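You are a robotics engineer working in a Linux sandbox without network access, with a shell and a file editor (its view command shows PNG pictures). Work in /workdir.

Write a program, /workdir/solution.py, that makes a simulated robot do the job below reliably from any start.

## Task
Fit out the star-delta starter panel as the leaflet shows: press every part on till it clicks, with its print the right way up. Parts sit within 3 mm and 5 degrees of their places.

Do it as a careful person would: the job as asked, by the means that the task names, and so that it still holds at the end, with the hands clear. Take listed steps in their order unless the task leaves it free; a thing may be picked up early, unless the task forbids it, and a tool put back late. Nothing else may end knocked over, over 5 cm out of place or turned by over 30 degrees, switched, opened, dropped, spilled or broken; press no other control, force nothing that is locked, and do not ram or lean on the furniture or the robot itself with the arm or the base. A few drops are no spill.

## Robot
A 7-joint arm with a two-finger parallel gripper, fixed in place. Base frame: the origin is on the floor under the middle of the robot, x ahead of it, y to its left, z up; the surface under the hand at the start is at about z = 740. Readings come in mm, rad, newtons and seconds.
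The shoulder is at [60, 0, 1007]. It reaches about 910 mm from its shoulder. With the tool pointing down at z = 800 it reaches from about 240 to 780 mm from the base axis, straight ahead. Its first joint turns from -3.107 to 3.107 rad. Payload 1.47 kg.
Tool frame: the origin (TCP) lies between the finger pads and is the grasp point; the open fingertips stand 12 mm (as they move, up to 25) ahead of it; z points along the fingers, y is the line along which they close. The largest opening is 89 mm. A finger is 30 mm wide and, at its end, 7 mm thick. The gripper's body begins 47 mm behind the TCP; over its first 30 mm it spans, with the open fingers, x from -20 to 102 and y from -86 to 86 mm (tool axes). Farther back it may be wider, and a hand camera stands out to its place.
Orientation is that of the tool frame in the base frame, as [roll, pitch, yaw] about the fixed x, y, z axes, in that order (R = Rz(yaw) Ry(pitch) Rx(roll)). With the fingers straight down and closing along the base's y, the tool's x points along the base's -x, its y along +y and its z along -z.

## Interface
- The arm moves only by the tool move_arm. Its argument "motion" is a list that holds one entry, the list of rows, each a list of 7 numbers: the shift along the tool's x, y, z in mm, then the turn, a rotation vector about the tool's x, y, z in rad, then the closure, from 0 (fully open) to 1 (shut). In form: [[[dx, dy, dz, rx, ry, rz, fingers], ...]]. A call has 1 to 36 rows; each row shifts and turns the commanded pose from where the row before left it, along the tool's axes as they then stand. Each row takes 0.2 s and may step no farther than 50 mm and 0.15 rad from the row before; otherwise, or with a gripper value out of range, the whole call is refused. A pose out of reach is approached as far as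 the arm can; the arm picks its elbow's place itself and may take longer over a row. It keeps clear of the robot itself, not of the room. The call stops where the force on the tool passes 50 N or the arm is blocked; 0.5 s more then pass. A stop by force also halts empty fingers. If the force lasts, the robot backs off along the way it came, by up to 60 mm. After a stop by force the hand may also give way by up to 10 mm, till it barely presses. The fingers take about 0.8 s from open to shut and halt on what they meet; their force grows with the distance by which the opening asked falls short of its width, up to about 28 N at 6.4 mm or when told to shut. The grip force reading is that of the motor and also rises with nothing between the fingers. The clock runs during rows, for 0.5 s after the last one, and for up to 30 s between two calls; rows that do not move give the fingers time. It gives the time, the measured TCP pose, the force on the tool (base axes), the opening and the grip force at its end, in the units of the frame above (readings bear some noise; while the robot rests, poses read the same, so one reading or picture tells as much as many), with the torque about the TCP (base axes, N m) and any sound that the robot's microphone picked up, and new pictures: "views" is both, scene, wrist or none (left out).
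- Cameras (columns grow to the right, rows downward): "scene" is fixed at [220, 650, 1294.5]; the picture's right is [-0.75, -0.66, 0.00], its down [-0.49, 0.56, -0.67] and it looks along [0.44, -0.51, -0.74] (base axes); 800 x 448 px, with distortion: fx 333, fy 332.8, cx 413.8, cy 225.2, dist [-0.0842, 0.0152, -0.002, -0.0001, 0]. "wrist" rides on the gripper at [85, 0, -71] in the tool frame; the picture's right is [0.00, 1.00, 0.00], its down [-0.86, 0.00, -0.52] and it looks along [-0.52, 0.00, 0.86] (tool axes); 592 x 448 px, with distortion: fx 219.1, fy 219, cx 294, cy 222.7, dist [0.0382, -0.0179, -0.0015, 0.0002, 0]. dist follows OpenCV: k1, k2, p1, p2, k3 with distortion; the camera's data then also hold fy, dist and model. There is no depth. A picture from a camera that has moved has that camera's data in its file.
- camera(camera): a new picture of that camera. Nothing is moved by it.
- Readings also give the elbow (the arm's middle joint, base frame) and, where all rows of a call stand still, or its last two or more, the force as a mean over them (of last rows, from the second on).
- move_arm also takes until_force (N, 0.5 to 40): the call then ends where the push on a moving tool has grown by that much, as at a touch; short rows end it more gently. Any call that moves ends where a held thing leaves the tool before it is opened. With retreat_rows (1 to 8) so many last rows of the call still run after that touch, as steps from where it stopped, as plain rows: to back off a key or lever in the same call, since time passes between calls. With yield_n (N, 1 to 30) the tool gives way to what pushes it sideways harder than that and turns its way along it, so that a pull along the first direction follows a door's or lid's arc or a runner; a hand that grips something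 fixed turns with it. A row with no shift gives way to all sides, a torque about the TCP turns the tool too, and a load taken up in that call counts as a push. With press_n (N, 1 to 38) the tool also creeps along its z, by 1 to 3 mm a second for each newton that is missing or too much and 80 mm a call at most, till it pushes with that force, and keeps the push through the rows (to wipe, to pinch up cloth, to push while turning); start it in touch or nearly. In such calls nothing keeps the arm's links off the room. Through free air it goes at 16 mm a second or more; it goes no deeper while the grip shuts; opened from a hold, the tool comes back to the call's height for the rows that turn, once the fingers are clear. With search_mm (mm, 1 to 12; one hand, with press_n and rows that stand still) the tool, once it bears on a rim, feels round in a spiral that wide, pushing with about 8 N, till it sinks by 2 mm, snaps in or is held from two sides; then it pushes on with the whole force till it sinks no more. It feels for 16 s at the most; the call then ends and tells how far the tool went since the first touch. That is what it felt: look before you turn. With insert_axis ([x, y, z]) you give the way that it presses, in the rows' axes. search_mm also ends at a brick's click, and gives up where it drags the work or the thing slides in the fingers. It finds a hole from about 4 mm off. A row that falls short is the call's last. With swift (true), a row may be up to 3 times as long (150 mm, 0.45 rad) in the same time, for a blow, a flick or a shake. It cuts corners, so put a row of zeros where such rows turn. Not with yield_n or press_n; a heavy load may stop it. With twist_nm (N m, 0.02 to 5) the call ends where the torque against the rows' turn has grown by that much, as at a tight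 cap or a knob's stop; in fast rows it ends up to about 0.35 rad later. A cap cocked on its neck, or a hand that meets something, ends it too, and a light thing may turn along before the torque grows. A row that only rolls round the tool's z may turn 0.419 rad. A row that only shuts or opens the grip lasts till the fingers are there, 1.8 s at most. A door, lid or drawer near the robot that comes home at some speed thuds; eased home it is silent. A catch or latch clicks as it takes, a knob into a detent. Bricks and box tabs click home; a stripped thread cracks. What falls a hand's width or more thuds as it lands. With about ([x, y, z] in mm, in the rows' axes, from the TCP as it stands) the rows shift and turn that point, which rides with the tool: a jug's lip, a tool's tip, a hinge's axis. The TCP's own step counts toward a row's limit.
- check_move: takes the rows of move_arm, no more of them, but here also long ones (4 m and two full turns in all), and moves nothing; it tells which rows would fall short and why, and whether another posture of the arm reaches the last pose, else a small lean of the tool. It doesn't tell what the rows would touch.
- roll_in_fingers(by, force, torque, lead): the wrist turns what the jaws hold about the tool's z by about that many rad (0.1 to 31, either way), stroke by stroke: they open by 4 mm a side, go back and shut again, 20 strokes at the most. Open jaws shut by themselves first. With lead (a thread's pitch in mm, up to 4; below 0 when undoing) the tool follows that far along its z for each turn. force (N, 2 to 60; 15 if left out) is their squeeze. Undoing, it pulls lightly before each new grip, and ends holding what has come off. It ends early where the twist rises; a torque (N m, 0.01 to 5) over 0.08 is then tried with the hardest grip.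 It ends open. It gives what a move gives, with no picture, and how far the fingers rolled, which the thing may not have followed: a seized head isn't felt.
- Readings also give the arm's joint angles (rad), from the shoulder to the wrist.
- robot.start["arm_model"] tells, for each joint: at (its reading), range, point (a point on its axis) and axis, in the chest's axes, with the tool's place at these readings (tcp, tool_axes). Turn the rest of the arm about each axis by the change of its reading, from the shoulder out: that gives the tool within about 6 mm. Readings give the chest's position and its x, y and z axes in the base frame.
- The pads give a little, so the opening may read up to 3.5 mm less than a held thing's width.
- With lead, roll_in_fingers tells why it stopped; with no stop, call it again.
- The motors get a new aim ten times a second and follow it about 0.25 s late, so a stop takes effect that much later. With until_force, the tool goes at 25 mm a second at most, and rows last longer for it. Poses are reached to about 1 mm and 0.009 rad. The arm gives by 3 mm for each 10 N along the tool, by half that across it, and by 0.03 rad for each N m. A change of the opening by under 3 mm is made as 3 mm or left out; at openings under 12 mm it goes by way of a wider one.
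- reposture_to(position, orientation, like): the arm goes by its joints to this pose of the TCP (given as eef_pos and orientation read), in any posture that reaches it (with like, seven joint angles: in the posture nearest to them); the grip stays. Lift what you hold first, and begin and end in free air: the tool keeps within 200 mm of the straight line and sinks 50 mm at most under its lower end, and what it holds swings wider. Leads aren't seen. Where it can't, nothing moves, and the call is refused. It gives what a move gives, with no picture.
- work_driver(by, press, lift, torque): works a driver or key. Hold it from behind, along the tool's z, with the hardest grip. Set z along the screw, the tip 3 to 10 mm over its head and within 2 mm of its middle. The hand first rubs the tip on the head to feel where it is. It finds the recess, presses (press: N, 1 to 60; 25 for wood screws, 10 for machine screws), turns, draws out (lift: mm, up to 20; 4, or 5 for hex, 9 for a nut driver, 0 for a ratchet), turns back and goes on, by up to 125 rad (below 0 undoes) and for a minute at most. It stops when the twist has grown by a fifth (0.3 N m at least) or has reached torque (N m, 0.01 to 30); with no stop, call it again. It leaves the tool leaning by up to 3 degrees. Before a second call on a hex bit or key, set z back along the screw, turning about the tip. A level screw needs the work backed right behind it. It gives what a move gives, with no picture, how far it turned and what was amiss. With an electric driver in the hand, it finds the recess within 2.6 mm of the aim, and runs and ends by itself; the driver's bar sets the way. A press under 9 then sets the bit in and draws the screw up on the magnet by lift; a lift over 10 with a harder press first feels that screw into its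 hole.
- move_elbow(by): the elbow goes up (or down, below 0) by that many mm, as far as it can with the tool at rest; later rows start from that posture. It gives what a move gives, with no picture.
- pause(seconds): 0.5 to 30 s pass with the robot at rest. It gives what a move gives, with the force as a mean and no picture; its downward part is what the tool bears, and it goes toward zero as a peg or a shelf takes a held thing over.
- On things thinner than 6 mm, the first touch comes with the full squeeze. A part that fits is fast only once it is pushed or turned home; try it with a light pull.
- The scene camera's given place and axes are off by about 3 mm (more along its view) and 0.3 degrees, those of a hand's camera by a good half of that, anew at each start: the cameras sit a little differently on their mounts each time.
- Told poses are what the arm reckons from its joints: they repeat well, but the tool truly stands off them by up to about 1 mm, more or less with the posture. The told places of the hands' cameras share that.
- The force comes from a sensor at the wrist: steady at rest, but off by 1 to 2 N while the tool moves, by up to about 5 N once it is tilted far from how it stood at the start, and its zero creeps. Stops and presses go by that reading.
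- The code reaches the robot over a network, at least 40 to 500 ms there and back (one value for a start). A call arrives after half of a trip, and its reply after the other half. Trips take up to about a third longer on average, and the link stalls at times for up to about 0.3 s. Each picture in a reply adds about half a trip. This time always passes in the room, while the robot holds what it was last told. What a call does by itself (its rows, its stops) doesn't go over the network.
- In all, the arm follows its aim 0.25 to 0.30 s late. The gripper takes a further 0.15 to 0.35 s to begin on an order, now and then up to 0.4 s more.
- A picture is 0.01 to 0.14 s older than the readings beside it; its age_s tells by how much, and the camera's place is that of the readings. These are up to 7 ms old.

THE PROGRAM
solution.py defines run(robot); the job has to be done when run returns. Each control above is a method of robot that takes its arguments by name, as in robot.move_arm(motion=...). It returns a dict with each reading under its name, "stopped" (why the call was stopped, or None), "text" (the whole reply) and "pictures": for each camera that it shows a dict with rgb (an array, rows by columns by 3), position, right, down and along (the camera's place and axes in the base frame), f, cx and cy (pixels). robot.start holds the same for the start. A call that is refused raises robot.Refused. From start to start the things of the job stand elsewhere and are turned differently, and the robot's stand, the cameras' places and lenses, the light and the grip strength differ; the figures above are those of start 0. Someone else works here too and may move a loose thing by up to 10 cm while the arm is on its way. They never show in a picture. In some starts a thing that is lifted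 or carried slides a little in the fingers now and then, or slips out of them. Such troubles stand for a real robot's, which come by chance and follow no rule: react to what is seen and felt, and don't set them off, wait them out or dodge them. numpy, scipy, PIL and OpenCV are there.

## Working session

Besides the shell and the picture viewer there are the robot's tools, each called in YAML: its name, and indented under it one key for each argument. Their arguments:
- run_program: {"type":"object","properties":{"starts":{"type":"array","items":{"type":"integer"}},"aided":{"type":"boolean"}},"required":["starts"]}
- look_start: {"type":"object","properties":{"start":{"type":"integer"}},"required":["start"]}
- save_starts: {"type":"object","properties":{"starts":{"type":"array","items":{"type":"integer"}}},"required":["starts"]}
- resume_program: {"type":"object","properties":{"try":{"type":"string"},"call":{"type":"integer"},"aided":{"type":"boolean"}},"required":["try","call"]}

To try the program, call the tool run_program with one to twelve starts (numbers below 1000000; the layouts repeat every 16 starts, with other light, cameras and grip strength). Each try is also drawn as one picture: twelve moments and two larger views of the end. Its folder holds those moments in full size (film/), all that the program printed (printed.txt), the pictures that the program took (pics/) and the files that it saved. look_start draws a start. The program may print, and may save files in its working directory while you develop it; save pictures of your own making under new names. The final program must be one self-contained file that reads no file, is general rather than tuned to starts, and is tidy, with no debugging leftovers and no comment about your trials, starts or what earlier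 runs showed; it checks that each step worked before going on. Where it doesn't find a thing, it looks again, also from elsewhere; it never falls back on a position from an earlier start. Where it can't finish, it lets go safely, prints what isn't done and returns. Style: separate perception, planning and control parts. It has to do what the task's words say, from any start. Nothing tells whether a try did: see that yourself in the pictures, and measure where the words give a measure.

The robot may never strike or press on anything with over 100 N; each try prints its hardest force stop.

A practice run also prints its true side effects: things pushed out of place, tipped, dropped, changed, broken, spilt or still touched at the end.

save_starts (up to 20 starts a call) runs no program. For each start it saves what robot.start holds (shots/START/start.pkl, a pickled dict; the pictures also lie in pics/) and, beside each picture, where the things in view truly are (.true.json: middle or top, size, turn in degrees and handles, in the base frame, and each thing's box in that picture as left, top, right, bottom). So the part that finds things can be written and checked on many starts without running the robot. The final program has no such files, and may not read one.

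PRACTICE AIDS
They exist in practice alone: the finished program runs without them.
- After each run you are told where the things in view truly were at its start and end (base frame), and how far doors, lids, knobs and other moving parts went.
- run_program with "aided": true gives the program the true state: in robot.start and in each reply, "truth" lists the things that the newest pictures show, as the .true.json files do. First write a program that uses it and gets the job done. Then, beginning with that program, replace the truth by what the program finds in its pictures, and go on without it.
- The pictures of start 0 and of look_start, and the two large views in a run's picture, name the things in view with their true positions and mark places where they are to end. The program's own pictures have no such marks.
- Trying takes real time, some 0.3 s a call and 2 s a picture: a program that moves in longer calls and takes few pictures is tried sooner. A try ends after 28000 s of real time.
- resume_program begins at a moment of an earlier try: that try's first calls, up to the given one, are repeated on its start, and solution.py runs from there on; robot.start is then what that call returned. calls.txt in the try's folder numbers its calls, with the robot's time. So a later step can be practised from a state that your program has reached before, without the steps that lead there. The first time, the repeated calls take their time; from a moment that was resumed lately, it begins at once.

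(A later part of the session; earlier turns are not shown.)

```bash
cd /workdir && cat src/70_fitter.py
```

```text
# ======================================================================
# Control: the job
# ======================================================================

MOVES_PER_PART = 20
LOW_HOVER = 18.0
CLIP_STROKE, PLUG_STROKE = 3.2, 6.8
PRESS_FORCES = (14, 21, 28, 34, 38)


class Fitter:
    def __init__(self, robot):
        self.arm = Arm(robot)
        self.scene = Scene()
        self.planner = Planner(Chain(robot.start), self.scene)
        self.hold = None
        self.mishaps = 0

    @contextlib.contextmanager
    def trying(self):
        """Notes a mishap and goes on."""
        try:
            yield
        except Mishap as mishap:
            print(f"A step is given up: {mishap}.")
            self.mishaps += 1

    # ---- looking

    def look(self):
        picture = self.arm.picture()
        return self.scene.view(picture, self.arm.tool, self.arm.gap)

    def look_from(self, tools):
        views = []
        for tool in tools:
            with contextlib.suppress(Mishap):
                self.travel(tool)
                views.append(self.look())
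        return views

    def survey(self, round_index):
        return self.look_from(survey_poses(round_index, 1 if self.arm.tool[1, 3] > 0 else -1))

    def take_stock(self):
        """Finds the panel and the parts. Tells whether the panel was found."""
        for round_index in range(3):
            views = self.survey(round_index)
            if self.scene.find_fixtures(views):
                close = self.look_from(panel_lookouts(self.scene.panel, 170))
                self.scene.calibrate(views_of(self.scene.panel.pose[:3, 3], views) + close, views + close)
                self.scene.find_lost(views + close)
                if self.scene.lost:
                    self.scene.find_lost(self.survey(round_index + 1) + views + close)
                return True
        return False

    def search(self, wanted):
        """Looks for lost parts where they were last seen, and for the wanted one all over the bench."""
        self.arm.opening = FULL_OPENING if self.scene.lost else self.arm.opening
        for part in self.scene.lost:
            if part.pose is None and part.last_seen is not None:
                self.scene.find_lost(self.look_from(lookouts(part.last_seen)))
                part.last_seen = None
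        for round_index in (1, 2, 0):
            if wanted.pose is None:
                self.scene.find_lost(self.survey(round_index))

    def start_afresh(self, round_index):
        """Finds all loose parts anew."""
        self.arm.opening = FULL_OPENING
        views = self.survey(round_index)
        for part in self.scene.loose:
            part.forget()
        self.scene.find_lost(views)

    # ---- moving

    def go(self, goals, **options):
        """A move of the arm, after which a held part has to be still there."""
        arrived = self.arm.move(goals, **options)
        self.check_hold()
        return arrived

    def travel(self, goal):
        """Brings the tool to a pose through free air, and takes a picture there."""
        arm, hold = self.arm, self.hold
        boxes = hold.boxes if hold else np.concatenate([hand_boxes(arm.opening), hand_boxes(round(arm.gap))])
        room = self.planner.room(without=hold and hold.part)
        route = self.planner.route(arm.joints, goal, boxes, room)
        if route is None:
            raise Mishap("there is no free way")
        poses, joints = route
        arrived = self.go(poses, rest=2, picture=True)
        if arm.reply["stopped"]:
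            self.rise(30)
            raise Mishap("the arm was stopped")
        if not arrived or np.abs(arm.joints - joints).max() > 0.5:
            lift, joints = self.planner.swing(arm.joints, goal, boxes, room)
            if joints is not None:
                self.rise(lift)
                if arm.swing(raised(goal, lift), joints) or arrived:
                    self.check_hold()
                    arrived = self.go([goal], rest=2, picture=True)
        if not arrived:
            raise Mishap("a pose is out of reach")

    def rise(self, height):
        if height > 0:
            self.go([raised(self.arm.aim, height)], step=30)

    def height_over(self, tool):
        return self.arm.tool[2, 3] - tool[2, 3]

    def lower(self, goal, force, step=5.0, picture=False):
        """Goes gently to a pose, till the tool meets a force. Gives the height by which it stayed above the pose."""
        self.go([goal], step=step, rest=1, picture=picture, until_force=force)
        return self.height_over(goal)

    def check_hold(self):
        """Notes when the held part has left the fingers, or when they have come to hold it elsewhere."""
        arm, hold = self.arm, self.hold
        if hold is None or abs(arm.gap - hold.width) < 3:
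            return
        arm.move([], rest=4)
        if arm.gap > 5:
            hold.width, hold.mounts = round(arm.gap), False
            hold.opening = min(hold.width + 2 * FINGER_PLAY, FULL_OPENING)
            return
        self.hold = None
        hold.part.pose = arm.tool @ inverse(hold.frame)
        hold.part.forget()
        self.rise(BENCH_Z + 170 - arm.tool[2, 3])
        raise Mishap(f"the {hold.part.name} slipped out")

    def let_go(self):
        hold, self.hold = self.hold, None
        self.arm.set_opening(hold.opening)

    # ---- taking a part

    def pick(self, part):
        """Takes the part, or one that is in its way."""
        hold = self.planner.next_hold(part)
        if hold is None:
            part.forget()
            raise Mishap(f"there is no way to take the {part.name}")
        if self.hover(hold):
            self.grip(hold)

    def hover(self, hold):
        """Looks at a part from above the planned hold. Tells whether that plan still stands."""
        part, scene = hold.part, self.scene
        planned, lost = part.pose @ hold.frame, len(scene.lost)
        self.arm.opening = hold.opening
        with self.planner.shunning(planned):
            self.travel(raised(planned, HOVER))
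        view = self.look()
        scene.review(view, part)
        if len(scene.lost) > lost:
            raise Mishap("a part is no longer where it was")
        if hold.mounts and part.lettering:
            if scene.read_print(view, part):
                return False
            if part.print_votes < CLEAR_PRINT and not self.planner.is_shunned(planned[None]).any():
                self.planner.shun(planned)
                return False
        return displacement(part.shape, part.pose, planned @ inverse(hold.frame)) < 12 \
            and self.planner.is_clear(hold, part.pose)

    def grip(self, hold):
        """Comes down on a part, shuts the fingers, checks how it sits in them, and lifts it."""
        arm, part = self.arm, hold.part
        tool = part.pose @ hold.frame
        arm.move([raised(tool, HOVER - 10)])
        if self.lower(tool, 8) < 2.5:
            arm.set_opening(0, picture=True)
            if abs(arm.gap - hold.width) < (3 if hold.square else 0.3 * hold.width):
                if self.confirm_grip(hold) or self.planner.is_shunned(tool[None]).any():
                    self.hold = hold
                    self.rise(HOVER)
                    return
            arm.set_opening(hold.opening)
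        self.planner.shun(tool)
        self.rise(HOVER - self.height_over(tool))
        raise Mishap(f"the fingers missed the {part.name}")

    def confirm_grip(self, hold):
        """Notes how the part sits in the shut fingers. Tells whether the picture shows it there."""
        view, part = self.look(), hold.part
        frame = self.scene.refit(view, part)
        if frame is not None and displacement(part.shape, part.pose, frame) > SAME_PLACE:
            part.pose = frame
        hold.settle(view.tool, self.arm.gap)
        part.pose = view.tool @ inverse(hold.frame)
        hold.landmarks = Landmarks(view, part, self.scene.obstacles(without=part))
        return frame is not None

    def inspect_hold(self):
        """Takes a picture, and follows any slide of the part in the fingers."""
        view, hold = self.look(), self.hold
        view.expect(self.scene.obstacles(without=hold.part))
        slide = hold.landmarks.follow(view, 1.2 if hold.mounts else 2.5)
        if slide is not None:
            hold.frame = hold.frame @ inverse(slide)
        hold.part.pose = view.tool @ inverse(hold.frame)
        return view

    # ---- putting it down

    def set_down(self, insist=False):
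        """Puts the held part on a free spot of the bench."""
        hold = self.hold
        self.inspect_hold()
        place = self.planner.place_for(hold)
        if place is None:
            raise Mishap(f"there is no room for the {hold.part.name}")
        planned = place @ hold.frame
        with self.planner.shunning(planned):
            self.travel(raised(planned, HOVER))
            self.inspect_hold()
            tool = place @ hold.frame
            if turn_angle(tool, planned) > 0.08 or not self.planner.is_clear(hold, place):
                if not insist and not np.allclose(tool, planned):
                    return
            self.go([raised(tool, HOVER - 10)])
            if self.lower(raised(tool, 10), 5) > 3 and not insist:
                self.rise(HOVER - self.height_over(tool))
                raise Mishap(f"something is under the {hold.part.name}")
        self.lower(raised(tool, -12), 2.5, 1.5)
        hold.part.pose = resting(hold.part.shape, place[:3, :3], carry(place, hold.part.shape.middle))
        self.let_go()
        self.rise(HOVER)

    def free_hand(self):
        """Lets go of a held part: on a free spot, or else gently on what is below it."""
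        for insist in (False, False, True):
            with self.trying():
                if self.hold:
                    self.set_down(insist)
        with self.trying():
            if self.hold:
                self.lower(raised(self.arm.aim, BENCH_Z - self.arm.aim[2, 3]), 4)
                self.hold.part.forget()
                self.let_go()
                self.rise(HOVER)

    # ---- mounting it

    def line_up(self):
        """Looks at the held part and its seat together. Gives the tool's pose at the seat, if the hold will do."""
        view, hold = self.inspect_hold(), self.hold
        if self.scene.read_print(view, hold.part):
            hold.frame, hold.mounts = HALF_TURN @ hold.frame, False
        if hold.mounts and hold.for_mounting and self.planner.is_clear(hold, hold.part.place):
            return self.scene.place_as_seen(view, hold.part) @ hold.frame
        return None

    def insert(self):
        """Brings the held part to its seat and presses it on. If that fails, it is still in the hand."""
        hold, part = self.hold, self.hold.part
        with self.planner.shunning(part.place @ hold.frame):
            self.travel(raised(part.place @ hold.frame, HOVER))
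        tool = self.line_up()
        if tool is not None:
            self.go([raised(tool, HOVER - 3)])
        for jam_force in (21, 28, 28):
            if tool is None:
                break
            self.lower(raised(tool, LOW_HOVER), 6, picture=True)
            tool = self.line_up()
            if tool is None:
                break
            self.go([raised(tool, max(LOW_HOVER - 4, self.height_over(tool) - 4))], step=8, rest=1)
            self.lower(raised(tool, -6), 4, 2.5)
            clicked = self.press_home(part, tool, jam_force)
            if clicked or part.plugged and self.height_over(tool) < PLUG_STROKE:
                self.let_go()
                part.pose = part.place
                part.mounted = clicked or self.press_top(part, tool)
                self.rise(HOVER + 15)
                if not part.mounted:
                    raise Mishap(f"the {part.name} did not click")
                part.berth = 0.3
                return
            self.go([raised(self.arm.aim, LOW_HOVER)], step=6)
        self.rise(HOVER - self.height_over(part.place @ hold.frame))

    def press_home(self, part, tool, jam_force):
        """Presses ever harder, giving way to the sides, and tells whether it clicked.

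        tool is the pose that ends at the seat. More than a stroke above it the part is jammed,
        and gets jam_force at most.
        """
        arm, clicks = self.arm, self.arm.clicks
        stroke = PLUG_STROKE if part.plugged else CLIP_STROKE
        arm.press(8, yield_n=1)
        if self.hold and arm.clicks == clicks and self.height_over(tool) > stroke:
            arm.press(10, search_mm=4)
        for force in PRESS_FORCES:
            height = self.height_over(tool)
            if arm.clicks > clicks or height > stroke and force > jam_force:
                break
            if self.hold and part.plugged and height < -2:
                break
            self.straighten(tool, part.place[:3, 3])
            arm.press(force, yield_n=2)
        arm.ease_off()
        if arm.clicks > clicks:
            return True
        self.check_hold()
        return False

    def straighten(self, tool, pivot):
        """Takes out the lean that the tool has got against a pose, by a turn about a point."""
        lean = np.cross(self.arm.tool[:3, 2], tool[:3, 2])
        if np.linalg.norm(lean) > 0.012:
            self.arm.nudge(turned_about(self.arm.aim, pivot, lean))

    def press_top(self, part, grip):
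        """Presses a plug-in part that stands in its socket with the fingertips, on the rim of its top."""
        gap = part.width - 18
        tool = part.place @ pointing_down((0, 0, part.rim_height + tip_reach(gap)),
                                          np.pi * (grip[:3, 0] @ part.place[:3, 0] < 0))
        self.rise(12 - self.height_over(tool))
        self.arm.opening = gap
        self.go([raised(tool, 12)], rest=5)
        self.lower(raised(tool, -3), 4, 2.5)
        return self.press_home(part, tool, 28)

    # ---- the steps

    def mount(self, part):
        """Works on a part till it is mounted, or can't be found, or has had its share of tries."""
        self.mishaps, fresh_starts = 0, 0
        for _ in range(MOVES_PER_PART):
            if self.mishaps >= 4:
                self.mishaps, fresh_starts = 0, fresh_starts + 1
                self.start_afresh(fresh_starts)
            self.search(part)
            if part.mounted or part.pose is None:
                break
            with self.trying():
                self.pick(part)
                if self.hold and self.hold.mounts:
                    self.insert()
            self.free_hand()

    def fetch_cornered_parts(self):
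        """Moves the parts that the hand could not get at once the panel is full."""
        for part in self.scene.parts:
            for _ in range(3):
                if part.pose is None or not self.planner.would_be_cut_off(part):
                    break
                hold = self.planner.hold_to_move(part, part.middle)
                with self.trying():
                    if hold and self.hover(hold):
                        self.grip(hold)
                self.free_hand()
                self.search(part)

    def fit_out(self):
        """Does the job, and gives what is left undone."""
        if not self.take_stock():
            return ["the panel was not found"]
        self.fetch_cornered_parts()
        for part in self.scene.parts:
            if not part.plugged or part.host.mounted:
                self.mount(part)
        self.arm.opening = FULL_OPENING
        faults = self.scene.faults(self.look_from(panel_lookouts(self.scene.panel, 230)))
        return [f"the {part.name} {faults.get(part, 'is not mounted')}"
                for part in self.scene.parts if part in faults or not part.mounted]


def run(robot):
    undone = Fitter(robot).fit_out()
    print(f"Not done: {'; '.join(undone)}." if undone else "All parts are mounted.")
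```

```bash
cd /workdir && cat dev/tail.py dev/run.py dev/env.py dev/build.sh dev/show.sh dev/part.sh dev/sub.py
```

```text
# ---------------- DEV TAIL (logging only) ----------------
import pickle as _pk, time as _tm, traceback as _tb, builtins as _bi, os as _os
np.set_printoptions(precision=2,suppress=True,linewidth=200)
class _G: f=None; n=0; t=0; ev=[]; T0=0
def _log(*a): _bi.print(f'#{_G.n} {_G.t:.0f}s',*a,file=_G.f,flush=True)
def print(*a):
    _log('PRINT',*a)
    if str(a[0]).startswith(('All','Not')): _bi.print(*a)
def _six(T): return np.r_[T[:3,3],np.degrees(turn_vector(T))]
class _Rob:
    def __init__(s,r):
        s.r=r; s.start=r.start; s.Refused=r.Refused; s.out=open('replies.pkl','wb'); _pk.dump(('start',{},r.start),s.out)
    def __getattr__(s,name):
        def call(**k):
            try: r=getattr(s.r,name)(**k)
            except s.r.Refused as e: _log('REFUSED',name,e); _pk.dump((name,k,str(e)),s.out); s.out.flush(); raise
            _G.n+=1; _G.t=r.get('time_s',_G.t); q=dict(r); q['n']=_G.n; q['pictures']={c:{a:b for a,b in p.items() if a!='rgb'} for c,p in r.get('pictures',{}).items()}
            _pk.dump((name,k,q),s.out); s.out.flush()
            keys=('stops so far','time_s','eef_pos','orientation','ft_force','mean force','moment','finger_gap','grasp_force','joint angles','elbow','chest','joints allow','picture','wrist','scene')
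            ex=[l[:110] for l in r['text'].split('\n') if l and not l.startswith(keys)]
            _log('   ',name[:4],len(k.get('motion',[[]])[0]),{a:b for a,b in k.items() if a in('until_force','press_n','search_mm')} or '',r.get('eef_pos'),'F',r.get('ft_force'),'g',r.get('finger_gap'),*ex)
            return r
        return call
def _wrap(cls,name,before=None,after=None):
    f=getattr(cls,name)
    def g(s,*a,**k):
        b=before(s,*a,**k) if before else None; r=f(s,*a,**k)
        if after: after(s,b,r,*a,**k)
        return r
    setattr(cls,name,g)
_tilt=lambda T:int(round(np.degrees(np.arccos(np.clip(-T[2,2],-1,1)))))
def _ev(*a): _pk.dump((_G.n,*a),_G.evf); _G.evf.flush()
_wrap(Fitter,'hover',lambda s,h:_log('TAKE',h.part.name,'MOUNT' if h.mounts else f'up{h.up}','w',h.width,'axis',np.abs(h.frame[:3,1]).argmax(),'tilt',_tilt(h.part.pose@h.frame),'at',h.part.middle.round()),lambda s,b,r,h:r or _log('REPLAN'))
_wrap(Fitter,'set_down',lambda s,*a:_log('SETDOWN',s.hold.part.name,*a))
_wrap(Fitter,'insert',lambda s:_log('INSERT',s.hold.part.name))
_wrap(Fitter,'press_top',lambda s,*a:_log('PRESSTOP'))
_wrap(Fitter,'start_afresh',lambda s,*a:_log('AFRESH'))
_wrap(Arm,'nudge',None,lambda s,b,r,*a:_P.rows.append('N'))
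class _P: rows=[]; tool=None
def _pb(s,part,tool,*a): _P.rows=['touch %.1f'%s.height_over(tool)]; _P.tool=tool
_wrap(Arm,'press',None,lambda s,b,r,f,**k:_P.rows.append('%s%d:%.1f'%('S' if 'search_mm' in k else '',f,s.tool[2,3]-_P.tool[2,3])))
_wrap(Fitter,'press_home',_pb,lambda s,b,r,part,tool,*a,**k:(_log('PRESSED',s.hold.part.name if s.hold else 'top',r,*_P.rows,'off',(inverse(s.scene.panel.pose)[:3,:3]@(s.arm.tool-tool)[:3,3]).round(1),np.degrees(inverse(s.scene.panel.pose)[:3,:3]@turn_vector(s.arm.tool@inverse(tool))).round(1)),_ev('pressed',r,tool,s.arm.tool)))
_wrap(Fitter,'take_stock',None,lambda s,b,r:(_log('STOCK mount',_six(s.scene.mount),'panel',_six(s.scene.panel.pose),'lost',[p.name for p in s.scene.lost]),_ev('stock',s.scene.mount,s.scene.panel.pose,[p.pose for p in s.scene.parts],[s.scene.bench.shape.size,s.scene.bench.pose,s.scene.leaflet[0].pose])))
_wrap(Scene,'find_lost',lambda s,v:list(s.lost),lambda s,b,r,v:(len(b)<9 and _log('FIND',[(p.name,None if p.pose is None else (p.middle.round().tolist(),p.pose[2,:3].round(1).tolist())) for p in b]),_ev('find',[(p.pose,p.mounted) for p in s.parts],[p in b for p in s.parts],len(v))))
class _F: last=None; rows=[]
_fw=fit_widely
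def fit_widely(*a):
    r=_fw(*a); _F.last=r; return r
def _rfb(s,view,part): _F.last=None; return part.pose
def _rf(s,T,r,view,p):
    _ev('refit',s.parts.index(p),T,_F.last,r)
    if _F.last is None: _F.rows.append((p,p.name+' hidden',0)); return
    d=displacement(p.shape,T,_F.last[0]); _F.rows.append((p,'%s q%.2f d%.1f%s'%(p.name,_F.last[1],d,'' if r is not None else ' BAD'),r is None or d>5))
_wrap(Scene,'refit',_rfb,_rf)
def _rv(s,b,r,view,target):
    _log('REVIEW',*[t+(' GONE' if p.pose is None else '')+';' for p,t,odd in _F.rows if odd or p is target]); _F.rows=[]; _ev('review',[(p.pose,p.mounted) for p in s.parts])
_wrap(Scene,'review',lambda s,v,p:_F.rows.clear(),_rv)
_wrap(Hold,'settle',lambda s,*a:s.frame,lambda s,b,r,*a:(_log('GRIP',_F.rows[-1][1],'err',_six(inverse(b)@s.frame)[[0,2,4]].round(1)),_ev('grip',s.part.name,s.frame)))
_wrap(Landmarks,'follow',None,lambda s,b,r,view,tol:r is not None and (_log('SLID',_six(r)[[0,2,4]].round(1),len(s.points)),_ev('slid',r)))
_wrap(Scene,'place_as_seen',None,lambda s,b,r,view,part:(_log('HOST',_six(inverse(part.place)@r)),_ev('host',s.parts.index(part),r)))
_wrap(Scene,'read_print',lambda s,v,p:(p.print_votes,p.pose),lambda s,b,r,v,p:p.lettering and (_log('INK',p.name,'%.2f'%((-1 if r else 1)*p.print_votes-b[0]),'FLIP' if r else ''),_ev('ink',s.parts.index(p),b[1])))
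_wrap(Planner,'swing',None,lambda s,b,r,joints,*a:_log('SWING',r[0],None if r[1] is None else r[1]-joints))
_run=run
def run(robot):
    _G.f=open('log.txt','w'); _G.evf=open('events.pkl','wb'); _G.T0=_tm.time()
    try: _run(_Rob(robot))
    except Exception: _log(_tb.format_exc()); _bi.print(_tb.format_exc()[-600:])
    _log('END real %.0f cpu %.0f'%(_tm.time()-_G.T0,_tm.process_time()))
exec(open('/workdir/dev/env.py').read())
from PIL import Image
import os
class Run:
    def __init__(s,name):
        s.d='/workdir/runs/'+name; s.L={}; f=open(s.d+'/replies.pkl','rb')
        while True:
            try: n,k,r=pickle.load(f)
            except Exception: break
            if isinstance(r,dict): s.L[r.get('n',0)]=(n,k,r)
        s.ev=[]; f=open(s.d+'/events.pkl','rb')
        while True:
            try: e=pickle.load(f)
            except Exception: break
            s.ev+=e if isinstance(e,list) else [e]
        st=[e for e in s.ev if e[1]=='stock'][0]; s.mount,s.panel=st[2],st[3]; s.poses=st[4]
        s.pics=sorted((f for f in os.listdir(s.d+'/pics') if f.endswith('wrist.png')),key=lambda f:int(f.split('_')[0]))
        ns=[n for n in sorted(s.L) if n and 'wrist' in s.L[n][2].get('pictures',{})]
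        s.pics=[p for p in s.pics if not p.startswith('000')]
        s.file=dict(zip(ns,s.pics)); s.gain=None
        A=np.concatenate([np.c_[toolof(s.L[n][2])[:3,:3],np.eye(3)] for n in ns]); b=np.concatenate([np.array(s.L[n][2]['pictures']['wrist']['position'])-s.L[n][2]['eef_pos'] for n in ns])
        s.offset=np.linalg.lstsq(A,b,rcond=None)[0][3:]
    def view(s,n):
        r=s.L[n][2]; p=dict(r['pictures']['wrist']); p['rgb']=np.array(Image.open(s.d+'/pics/'+s.file[n]).convert('RGB'))
        if s.gain is None:
            s.gain=np.ones(3); s.gain=s.view(sorted(s.file)[2]).gain
        return View(p,shift(*s.offset)@toolof(r),r['finger_gap'],s.mount,s.gain)
    def events(s,kind): return [(e[0],*e[2:]) for e in s.ev if e[1]==kind]
PARTS=Scene().parts
def scene_at(R,n):
    """The Scene as the program believed it before call n."""
    S=Scene(); S.panel.pose=R.panel; S.mount=R.mount; st=R.events('stock')[0][-1]
    S.bench=Thing('bench',Shape([box(MAT,*st[0][:2],(-30,0))],edge_step=200),st[1])
    S.leaflet=[Thing("leaflet",LEAFLET_SHEET,st[2],4),Thing("foot",LEAFLET_FOOT,pose(turn(Z*np.arctan2(st[2][1,0],st[2][0,0]))[:3,:3],st[2][:3,3]),2)]
    e=[e for e in R.ev if e[1] in('review','find') and e[0]<=n][-1]
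    for p,(T,m) in zip(S.parts,e[2]): p.pose,p.mounted=T,m
    return S
import glob,pickle,time,sys
for _f in sorted(glob.glob('/workdir/src/*.py')): exec(compile(open(_f).read(),_f,'exec'))
exec(open('/workdir/dev/data.py').read())
np.set_printoptions(precision=2,suppress=True,linewidth=170)
def toolof(r): return pose(Rotation.from_euler('xyz',r['orientation']).as_matrix(),r['eef_pos'])
def mkviews(L,mount=np.eye(4)):
    out=[];g=np.ones(3)
    for r in L: out.append(View(r['pictures']['wrist'],toolof(r),r['finger_gap'],mount,g)); g=out[-1].gain
    return out
def draw(v,things,k=1,mask=False):
    im=np.clip(255*(v.rgb*v.gain/255)**.8,0,255).astype(np.uint8)[...,::-1].copy()
    if mask: im[v.hand_depth<5000,2]=160
    im=cv2.resize(im,None,fx=k,fy=k,interpolation=cv2.INTER_CUBIC)
    for t in things:
        p,o=outline(t.shape,t.pose,v)
        for q in (v.project(p)+.5)*k-.5: cv2.circle(im,(int(q[0]*8),int(q[1]*8)),5,(255,0,255),-1,cv2.LINE_AA,3)
    return im
def grid(ims,n):
    ims=list(ims)+[ims[0]*0]*(-len(ims)%n); return np.vstack([np.hstack(ims[i:i+n]) for i in range(0,len(ims),n)])
def crop(v,t,n=230,show=True):
    c=carry(t.pose,t.shape.middle); u=v.project(c); s=t.shape.radius*v.lens[0,0]/max(v.distances(c),20)*1.25; k=n/(2*s)
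    M=np.array([[k,0,n/2-k*u[0]],[0,k,n/2-k*u[1]]]); im=cv2.warpAffine(np.clip(255*(v.rgb*v.gain/255)**.8,0,255).astype(np.uint8)[...,::-1],M,(n,n),flags=cv2.INTER_CUBIC)
    if show:
        for q in v.project(outline(t.shape,t.pose,v)[0])@M[:,:2].T+M[:,2]: cv2.circle(im,(int(q[0]*8),int(q[1]*8)),7,(255,0,255),-1,cv2.LINE_AA,3)
    return im
class TT:
    def __init__(s,shape,pose): s.shape=shape; s.pose=pose
#!/bin/sh
# build.sh -> dev build (with logging tail); build.sh final -> clean file
cd /workdir
if [ "$1" = final ]; then cat src/*.py > solution.py; else cat src/*.py dev/tail.py > solution.py; fi
python -c "import ast;ast.parse(open('/workdir/solution.py').read())"; wc -l solution.py
#!/bin/sh
grep -v '^#[0-9]* [0-9]*s     ' /workdir/runs/$1/log.txt | cut -c1-${2:-170}
#!/bin/sh
# part.sh RUN FROM TO [width]
awk -F'[# ]' -v a=$2 -v b=$3 '$2>=a && $2<=b' /workdir/runs/$1/log.txt | sed 's/  */ /g; s/; the commanded pose.*//; s/{.until_force.: \([0-9.]*\)}/U\1/' | cut -c1-${4:-150}
def sub(f,a,b,n=1):
    f='/workdir/src/'+[x for x in __import__('os').listdir('/workdir/src') if x.startswith(f)][0]
    s=open(f).read(); assert a in s,(f,a); open(f,'w').write(s.replace(a,b,n))
```

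```bash
cd /workdir && cat dev/sl.py | head -20; python dev/sl.py 012_start6 012_start7 012_start10 012_start11 012_start13 2>&1 | cut -c1-200 | head -50; cat dev/k7.py; cat dev/pl1.py
```

```text
import re,sys
for name in sys.argv[1:]:
    L=open(f'/workdir/runs/{name}/log.txt').read().split('\n')
    for i,l in enumerate(L):
        if 'slipped out' in l:
            j=max(k for k in range(i) if ' TAKE ' in L[k])
            g=[k for k in range(j,i) if ' GRIP ' in L[k]]
            print(name[-2:],L[j][:110])
            calls=[x for x in L[g[0] if g else j:i] if re.match(r'#\d+ \d+s     ',x)]
            for x in ([L[g[0]]] if g else [])+calls[-3:-1]: print('      ',re.sub(r' +',' ',x)[:210])
t6 #372 926s TAKE delta contactor up[0. 0. 1.] w 75.0 axis 1 tilt 40 at [ 374. -281.  762.]
       #377 944s GRIP delta contactor q0.66 d0.9 err [ 0.1 -0.2 0.2]
       #380 952s move 36 [467.6, -310.0, 902.3] F [-0.5, -0.1, -0.2] g 43.6 stopped in row 21: the held thing left the tool; the commanded pose is now the measured one
       #381 953s move 4 [467.6, -310.2, 902.2] F [-0.4, 0.0, 0.0] g 0.0
t6 #467 1190s TAKE star contactor MOUNT w 42.0 axis 1 tilt 0 at [502. 311. 780.]
       #471 1204s GRIP star contactor q0.82 d0.2 err [-0.4 -0.5 0.1]
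       #472 1206s move 3 [501.8, 309.8, 904.0] F [0.6, -1.0, -4.1] g 41.9
       #473 1208s move 23 [472.0, 95.9, 960.6] F [0.5, -0.6, -0.5] g 30.4 heard: thud stopped in row 11: the held thing left the tool; the commanded pose is now the measured one
t6 #479 1224s TAKE star contactor up[1. 0. 0.] w 75.0 axis 1 tilt 50 at [547. 262. 780.]
       #483 1235s GRIP star contactor q0.87 d0.3 err [ 0.4 -0.1 -0.2]
       #484 1237s move 3 [548.1, 258.6, 872.6] F [1.4, -2.3, 0.6] g 56.3 stopped in row 3: the held thing left the tool; the commanded pose is now the measured one
       #485 1238s move 4 [548.0, 258.9, 872.7] F [1.4, -1.8, 0.3] g 0.0
t6 #686 1732s TAKE auxiliary block MOUNT w 40.0 axis 1 tilt 0 at [324. 210. 756.]
       #690 1744s GRIP auxiliary block q0.75 d0.2 err [-0.4 0.1 -0.1]
       #691 1745s move 3 [322.0, 208.9, 855.5] F [1.0, -0.4, -0.8] g 40.0
       #692 1750s move 34 [353.6, 117.1, 913.7] F [1.2, 0.2, -0.5] g 0.0 heard: thud stopped in row 22: the held thing left the tool; the commanded pose is now the measured one
t7 #58 156s TAKE green terminal block up[0. 0. 1.] w 58.0 axis 1 tilt 30 at [ 521. -388.  748.]
       #62 167s GRIP green terminal block q0.70 d0.2 err [-0. -0.1 -0. ]
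       #63 169s move 3 [520.9, -387.1, 854.4] F [0.7, 0.5, -0.3] g 34.4 stopped in row 3: the held thing left the tool; the commanded pose is now the measured one
       #64 171s move 4 [520.9, -387.1, 854.4] F [0.8, 0.4, -0.3] g 0.0
t7 #403 1009s TAKE main contactor MOUNT w 42.0 axis 1 tilt 0 at [429. 362. 783.]
       #407 1018s GRIP main contactor q0.83 d0.4 err [-0.2 -0.6 -0.1]
       #408 1020s move 3 [427.3, 362.4, 903.7] F [0.5, -0.3, -5.4] g 42.0
       #409 1023s move 12 [404.1, 217.5, 912.0] F [-0.1, 0.1, -1.0] g 30.4 stopped in row 12: the held thing left the tool; the commanded pose is now the measured one
t7 #766 1960s TAKE delta contactor MOUNT w 42.0 axis 1 tilt 0 at [ 429. -338.  780.]
       #770 1974s GRIP delta contactor q0.79 d1.2 err [ 0.2 -0.2 -0.1]
       #814 2095s move 28 [391.6, 329.0, 905.8] F [0.3, 0.5, -1.3] g 21.2 stopped in row 25: the held thing left the tool; the commanded pose is now the measured one
       #815 2096s move 4 [391.6, 329.0, 905.8] F [0.2, 0.3, -1.1] g 0.0
t7 #854 2215s TAKE delta contactor up[1. 0. 0.] w 75.0 axis 1 tilt 0 at [326. 452. 762.]
       #858 2231s GRIP delta contactor q0.79 d1.2 err [ 0.6 -0.5 0.1]
       #859 2233s move 3 [323.8, 455.8, 846.6] F [0.1, 0.3, -1.0] g 60.4 stopped in row 3: the held thing left the tool; the commanded pose is now the measured one
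       #860 2235s move 4 [323.8, 455.8, 846.9] F [0.0, 0.5, -1.1] g 0.0
t7 #890 2313s TAKE delta contactor up[-1. -0. -0.] w 75.0 axis 1 tilt 0 at [328. 402. 762.]
       #894 2324s GRIP delta contactor q0.71 d0.3 err [ 0.1 -0.1 -0. ]
       #895 2326s move 3 [328.6, 401.1, 846.8] F [-0.1, 0.3, -1.2] g 64.0 stopped in row 3: the held thing left the tool; the commanded pose is now the measured one
       #896 2328s move 4 [328.8, 401.2, 846.6] F [-0.1, 0.2, -1.3] g 0.0
10 #105 279s TAKE red terminal block up[0. 0. 1.] w 58.0 axis 1 tilt 30 at [305. 601. 748.]
       #109 290s GRIP red terminal block q0.87 d0.1 err [ 0.1 0.1 -0.1]
       #112 298s move 26 [297.8, 607.5, 891.4] F [-0.1, 0.1, -0.4] g 0.0 heard: thud stopped in row 19: the held thing left the tool; the commanded pose is now the measured one
       #113 300s move 4 [297.8, 607.6, 891.4] F [-0.1, -0.2, -0.5] g 0.0
10 #117 311s TAKE red terminal block up[0. 0. 1.] w 40.0 axis 1 tilt 50 at [425. 603. 748.]
       #123 329s GRIP red terminal block q0.82 d1.3 err [-0. 0.2 0.1]
       #128 341s move 14 {'until_force': 5} [521.1, 438.3, 849.5] F [-0.3, 0.1, 0.2] g 21.3 stopped in row 5: the held thing left the tool; the commanded pose is now the measured one
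       #129 342s move 4 [521.0, 438.4, 849.7] F [-0.1, 0.5, 0.3] g 0.0
10 #249 637s TAKE right end stop MOUNT w 36.0 axis 1 tilt 0 at [234. 531. 761.]
       #253 648s GRIP right end stop q0.65 d0.5 err [ 0.2 0.4 -0.1]
       #258 660s move 26 [622.5, 141.3, 897.8] F [0.1, 0.4, 0.5] g 0.0 heard: thud stopped in row 16: the held thing left the tool; the commanded pose is now the measured one
       #259 661s move 4 [622.4, 141.7, 897.8] F [0.1, 0.8, 0.5] g 0.0
10 #263 674s TAKE right end stop up[-1. -0. -0.] w 36.5 axis 2 tilt 30 at [627. 163. 746.]
       #267 686s GRIP right end stop q0.48 d1.2 err [1.2 0.2 0. ]
exec(open('/workdir/dev/run.py').read())
ims=[]
for name,a,b,who,gone in (('012_start7',410,417,9,[]),('012_start13',499,506,10,[]),('012_start13',229,234,4,[]),('012_start6',382,387,10,[12]),('012_start6',382,387,12,[10]),('012_start10',260,263,5,[]),('012_start6',693,699,16,[])):
    R=Run(name); S=scene_at(R,a); pt=np.r_[R.L[a-1][2]['eef_pos'][:2],760]
    for k in [who]+gone: S.parts[k].pose=None
    ns=[n for n in R.file if a<n<=b and R.L.get(n+1,[0])[0]!='reposture_to'][-3:]; V=[R.view(n) for n in ns]; p=S.parts[who]
    t=time.time(); T,q=find_fallen(p.shape,pt,S.background(),V); print(name,ns,p.name,'%.2f'%q,carry(T,p.shape.middle).round(),T[2,:3],'%.1fs'%(time.time()-t))
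    ims+=[crop(v,TT(p.shape,T),190) for v in V]
cv2.imwrite('/workdir/v/k7.png',grid(ims,9))
exec(open('/workdir/dev/env.py').read())
R=pickle.load(open('/workdir/dev/fix.pkl','rb'))
ab=['Y','G','R','B','eL','eR','D16','C2','tb','main','dl','st','ovl','rb','rel','tim','aux']
class Sc:
    loose=property(lambda s:[p for p in s.parts if not p.mounted])
    def obstacles(s,without=None): return [s.panel,*s.leaflet,*[p for p in s.parts if p.pose is not None and p is not without]]
def load(s):
    bs,bp,pp,m,lp=R[s]; lf,P=pickle.load(open(f'/workdir/dev/parts{s}.pkl','rb')); sc=Sc(); sc.panel=Thing('p',panel_shape(),pp,1.0); sc.parts=list_parts(sc.panel)
    sc.bench=Thing('b',Shape([box(MAT,*bs[:2],(-30,0))],edge_step=200),bp); sc.leaflet=[Thing('l',LEAFLET_SHEET,lf,4),Thing('f',LEAFLET_FOOT,lf@inverse(LEAFLET_LEAN),2)]
    for p,T in zip(sc.parts,P): p.pose=T
    if P[-1] is None: sc.parts[-1].pose=shift(231,66,740)@turn(Z*.5)
    return sc
tilt=lambda T:int(round(np.degrees(np.arccos(-T[2,2]))))
if __name__=='__main__':
  st,_=survey(0); ch=Chain(st)
  for s in [int(a) for a in sys.argv[1:]] or range(16):
    sc=load(s); pl=Planner(ch,sc); q=np.array(st['joint angles']); out=[]; t0=time.time(); rows=0; n=0
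    def go(T,boxes,room):
        global q,rows
        r=pl.route(q,T,boxes,room)
        if r is None: out.append('NOROUTE'); q=ch.plain_postures(T[None])[0][0]
        else: q=r[1]; rows+=len(r[0])
    def do(h,m):
        global n
        p=h.part; go(raised(p.pose@h.frame,HOVER),hand_boxes(h.opening),pl.room()); n+=1
        T=p.place if m else pl.put(h)[1]
        if not m: out[-1]+=f"[{ab[sc.parts.index(p)]+' ' if h.keep_off is not None else ''}{'xyz'[np.abs(h.frame[:3,1]).argmax()]}{'' if h.square else '~'}{h.width:.0f} {tilt(p.pose@h.frame)}>{tilt(T@h.frame)}]"
        go(raised(T@h.frame,HOVER),h.boxes,pl.room(p)); p.pose=T
    out.append('')
    for p in sc.parts:
        if pl.would_be_cut_off(p):
            h=pl.hold_to_move(p,p.middle)
            if h is None: out.append('EARLYFAIL '+p.name)
            else: do(h,False)
    for a,p in zip(ab,sc.parts):
        out.append(a+':')
        for k in range(5):
            h=pl.next_hold(p)
            if h is None: out.append('FAIL'); break
            m=h.part is p and h.for_mounting and h.keep_off is None and np.isfinite(pl.strain((p.pose@h.frame)[None],pl.room(p))[0]); do(h,m)
            if m: break
        else: out.append('LOOP')
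        p.pose=p.place; p.berth=.3; p.mounted=True
    print(s,round(time.time()-t0),'s',n,'moves',rows,'rows',' '.join(o for o in out if o.count('[')!=1 and not o.endswith(':') or o.startswith('[')),flush=True)
```

View /workdir/start0/pics/000_scene.png

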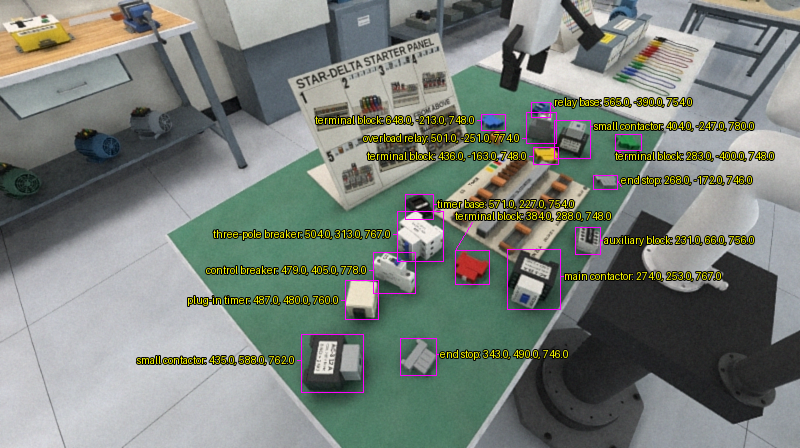

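```bash
cd /workdir && cat dev/k5.py; echo ------; cat dev/k6.py; timeout 500 python dev/k5.py 2>&1 | tail -30 | cut -c1-200
```

```text
exec(open('/workdir/dev/run.py').read())
import re
for name in [f'011_start{s}' for s in (0,1,3,4,5)]+[f'012_start{s}' for s in range(6,14)]:
    R=Run(name); S=scene_at(R,60); B=inverse(S.bench.pose); half=S.bench.shape.most[:2]; out=[]; P=inverse(R.panel)
    for n in sorted(R.L)[1:]:
        k,a,r=R.L[n]; q=R.L.get(n-1)
        if k=='move_arm' and q and q[2]['grasp_force']>10 and a['motion'][0][-1][6]>.99:
            T=toolof(q[2])
            for row in a['motion'][0]:
                T=T@pose(turn(row[3:6])[:3,:3],row[:3]); out.append((n,(half-np.abs(carry(B,T[:3,3])[:2])).min(),T[2,3]-740,(np.abs(carry(P,T[:3,3])[:2])<(175,135)).all()))
    o=np.array(out); print(name,len(o),'edge<0 %d <40 %d <80 %d'%tuple((o[:,1]<d).sum() for d in (0,40,80)),'min %.0f at #%d'%(o[:,1].min(),o[o[:,1].argmin(),0]),'z>200: %d max %.0f'%((o[:,2]>200).sum(),o[:,2].max()),'over panel&z>90: %d'%((o[:,3]>0)&(o[:,2]>90)).sum())
------
exec(open('/workdir/dev/run.py').read())
im=np.full((900,1400,3),255,np.uint8)
for k,name in enumerate(['011_start5','012_start9','012_start8','012_start7']):
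    R=Run(name); S=scene_at(R,60); B=inverse(S.bench.pose); half=S.bench.shape.most[:2]
    px=lambda p:(int(350+700*(k%2)-p[1]*.5),int(420+450*(k//2)-p[0]*.5))
    for th in (S.bench,S.panel): cv2.polylines(im,[np.array([px(carry(th.pose,th.shape.most*np.array([a,b,0]))) for a,b in((1,1),(1,-1),(-1,-1),(-1,1))])],True,(0,150,0))
    cv2.circle(im,px(SHOULDER),30,(0,0,0)); cv2.putText(im,name,px((0,600)),0,.6,0)
    for n in sorted(R.L)[1:]:
        kk,a,r=R.L[n]; q=R.L.get(n-1)
        if kk=='move_arm' and q and q[2]['grasp_force']>10 and a['motion'][0][-1][6]>.99:
            T=toolof(q[2])
            for row in a['motion'][0]:
                U=T@pose(turn(row[3:6])[:3,:3],row[:3]); e=(half-np.abs(carry(B,U[:3,3])[:2])).min(); cv2.line(im,px(T[:3,3]),px(U[:3,3]),(0,0,255) if e<50 else (200,100,0)); T=U
cv2.imwrite('/workdir/v/k6.png',im)
011_start0 2320 edge<0 0 <40 9 <80 128 min 17 at #557 z>200: 67 max 290 over panel&z>90: 485
011_start1 2861 edge<0 0 <40 24 <80 235 min 18 at #263 z>200: 129 max 278 over panel&z>90: 586
011_start3 2769 edge<0 0 <40 27 <80 200 min 7 at #54 z>200: 53 max 237 over panel&z>90: 557
011_start4 2472 edge<0 0 <40 14 <80 213 min 9 at #233 z>200: 97 max 270 over panel&z>90: 485
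011_start5 2465 edge<0 8 <40 33 <80 214 min -21 at #79 z>200: 70 max 240 over panel&z>90: 492
012_start6 2770 edge<0 0 <40 6 <80 227 min 30 at #38 z>200: 156 max 251 over panel&z>90: 565
012_start7 3177 edge<0 7 <40 25 <80 658 min -2 at #215 z>200: 107 max 265 over panel&z>90: 658
012_start8 2396 edge<0 6 <40 23 <80 167 min -7 at #126 z>200: 86 max 225 over panel&z>90: 507
012_start9 2492 edge<0 9 <40 34 <80 114 min -23 at #241 z>200: 52 max 228 over panel&z>90: 501
012_start10 2509 edge<0 0 <40 9 <80 89 min 33 at #611 z>200: 95 max 292 over panel&z>90: 494
012_start11 2468 edge<0 0 <40 21 <80 74 min 22 at #515 z>200: 90 max 274 over panel&z>90: 595
012_start12 1961 edge<0 0 <40 6 <80 65 min 23 at #64 z>200: 59 max 340 over panel&z>90: 473
012_start13 3227 edge<0 0 <40 16 <80 37 min 8 at #143 z>200: 106 max 222 over panel&z>90: 1103
```

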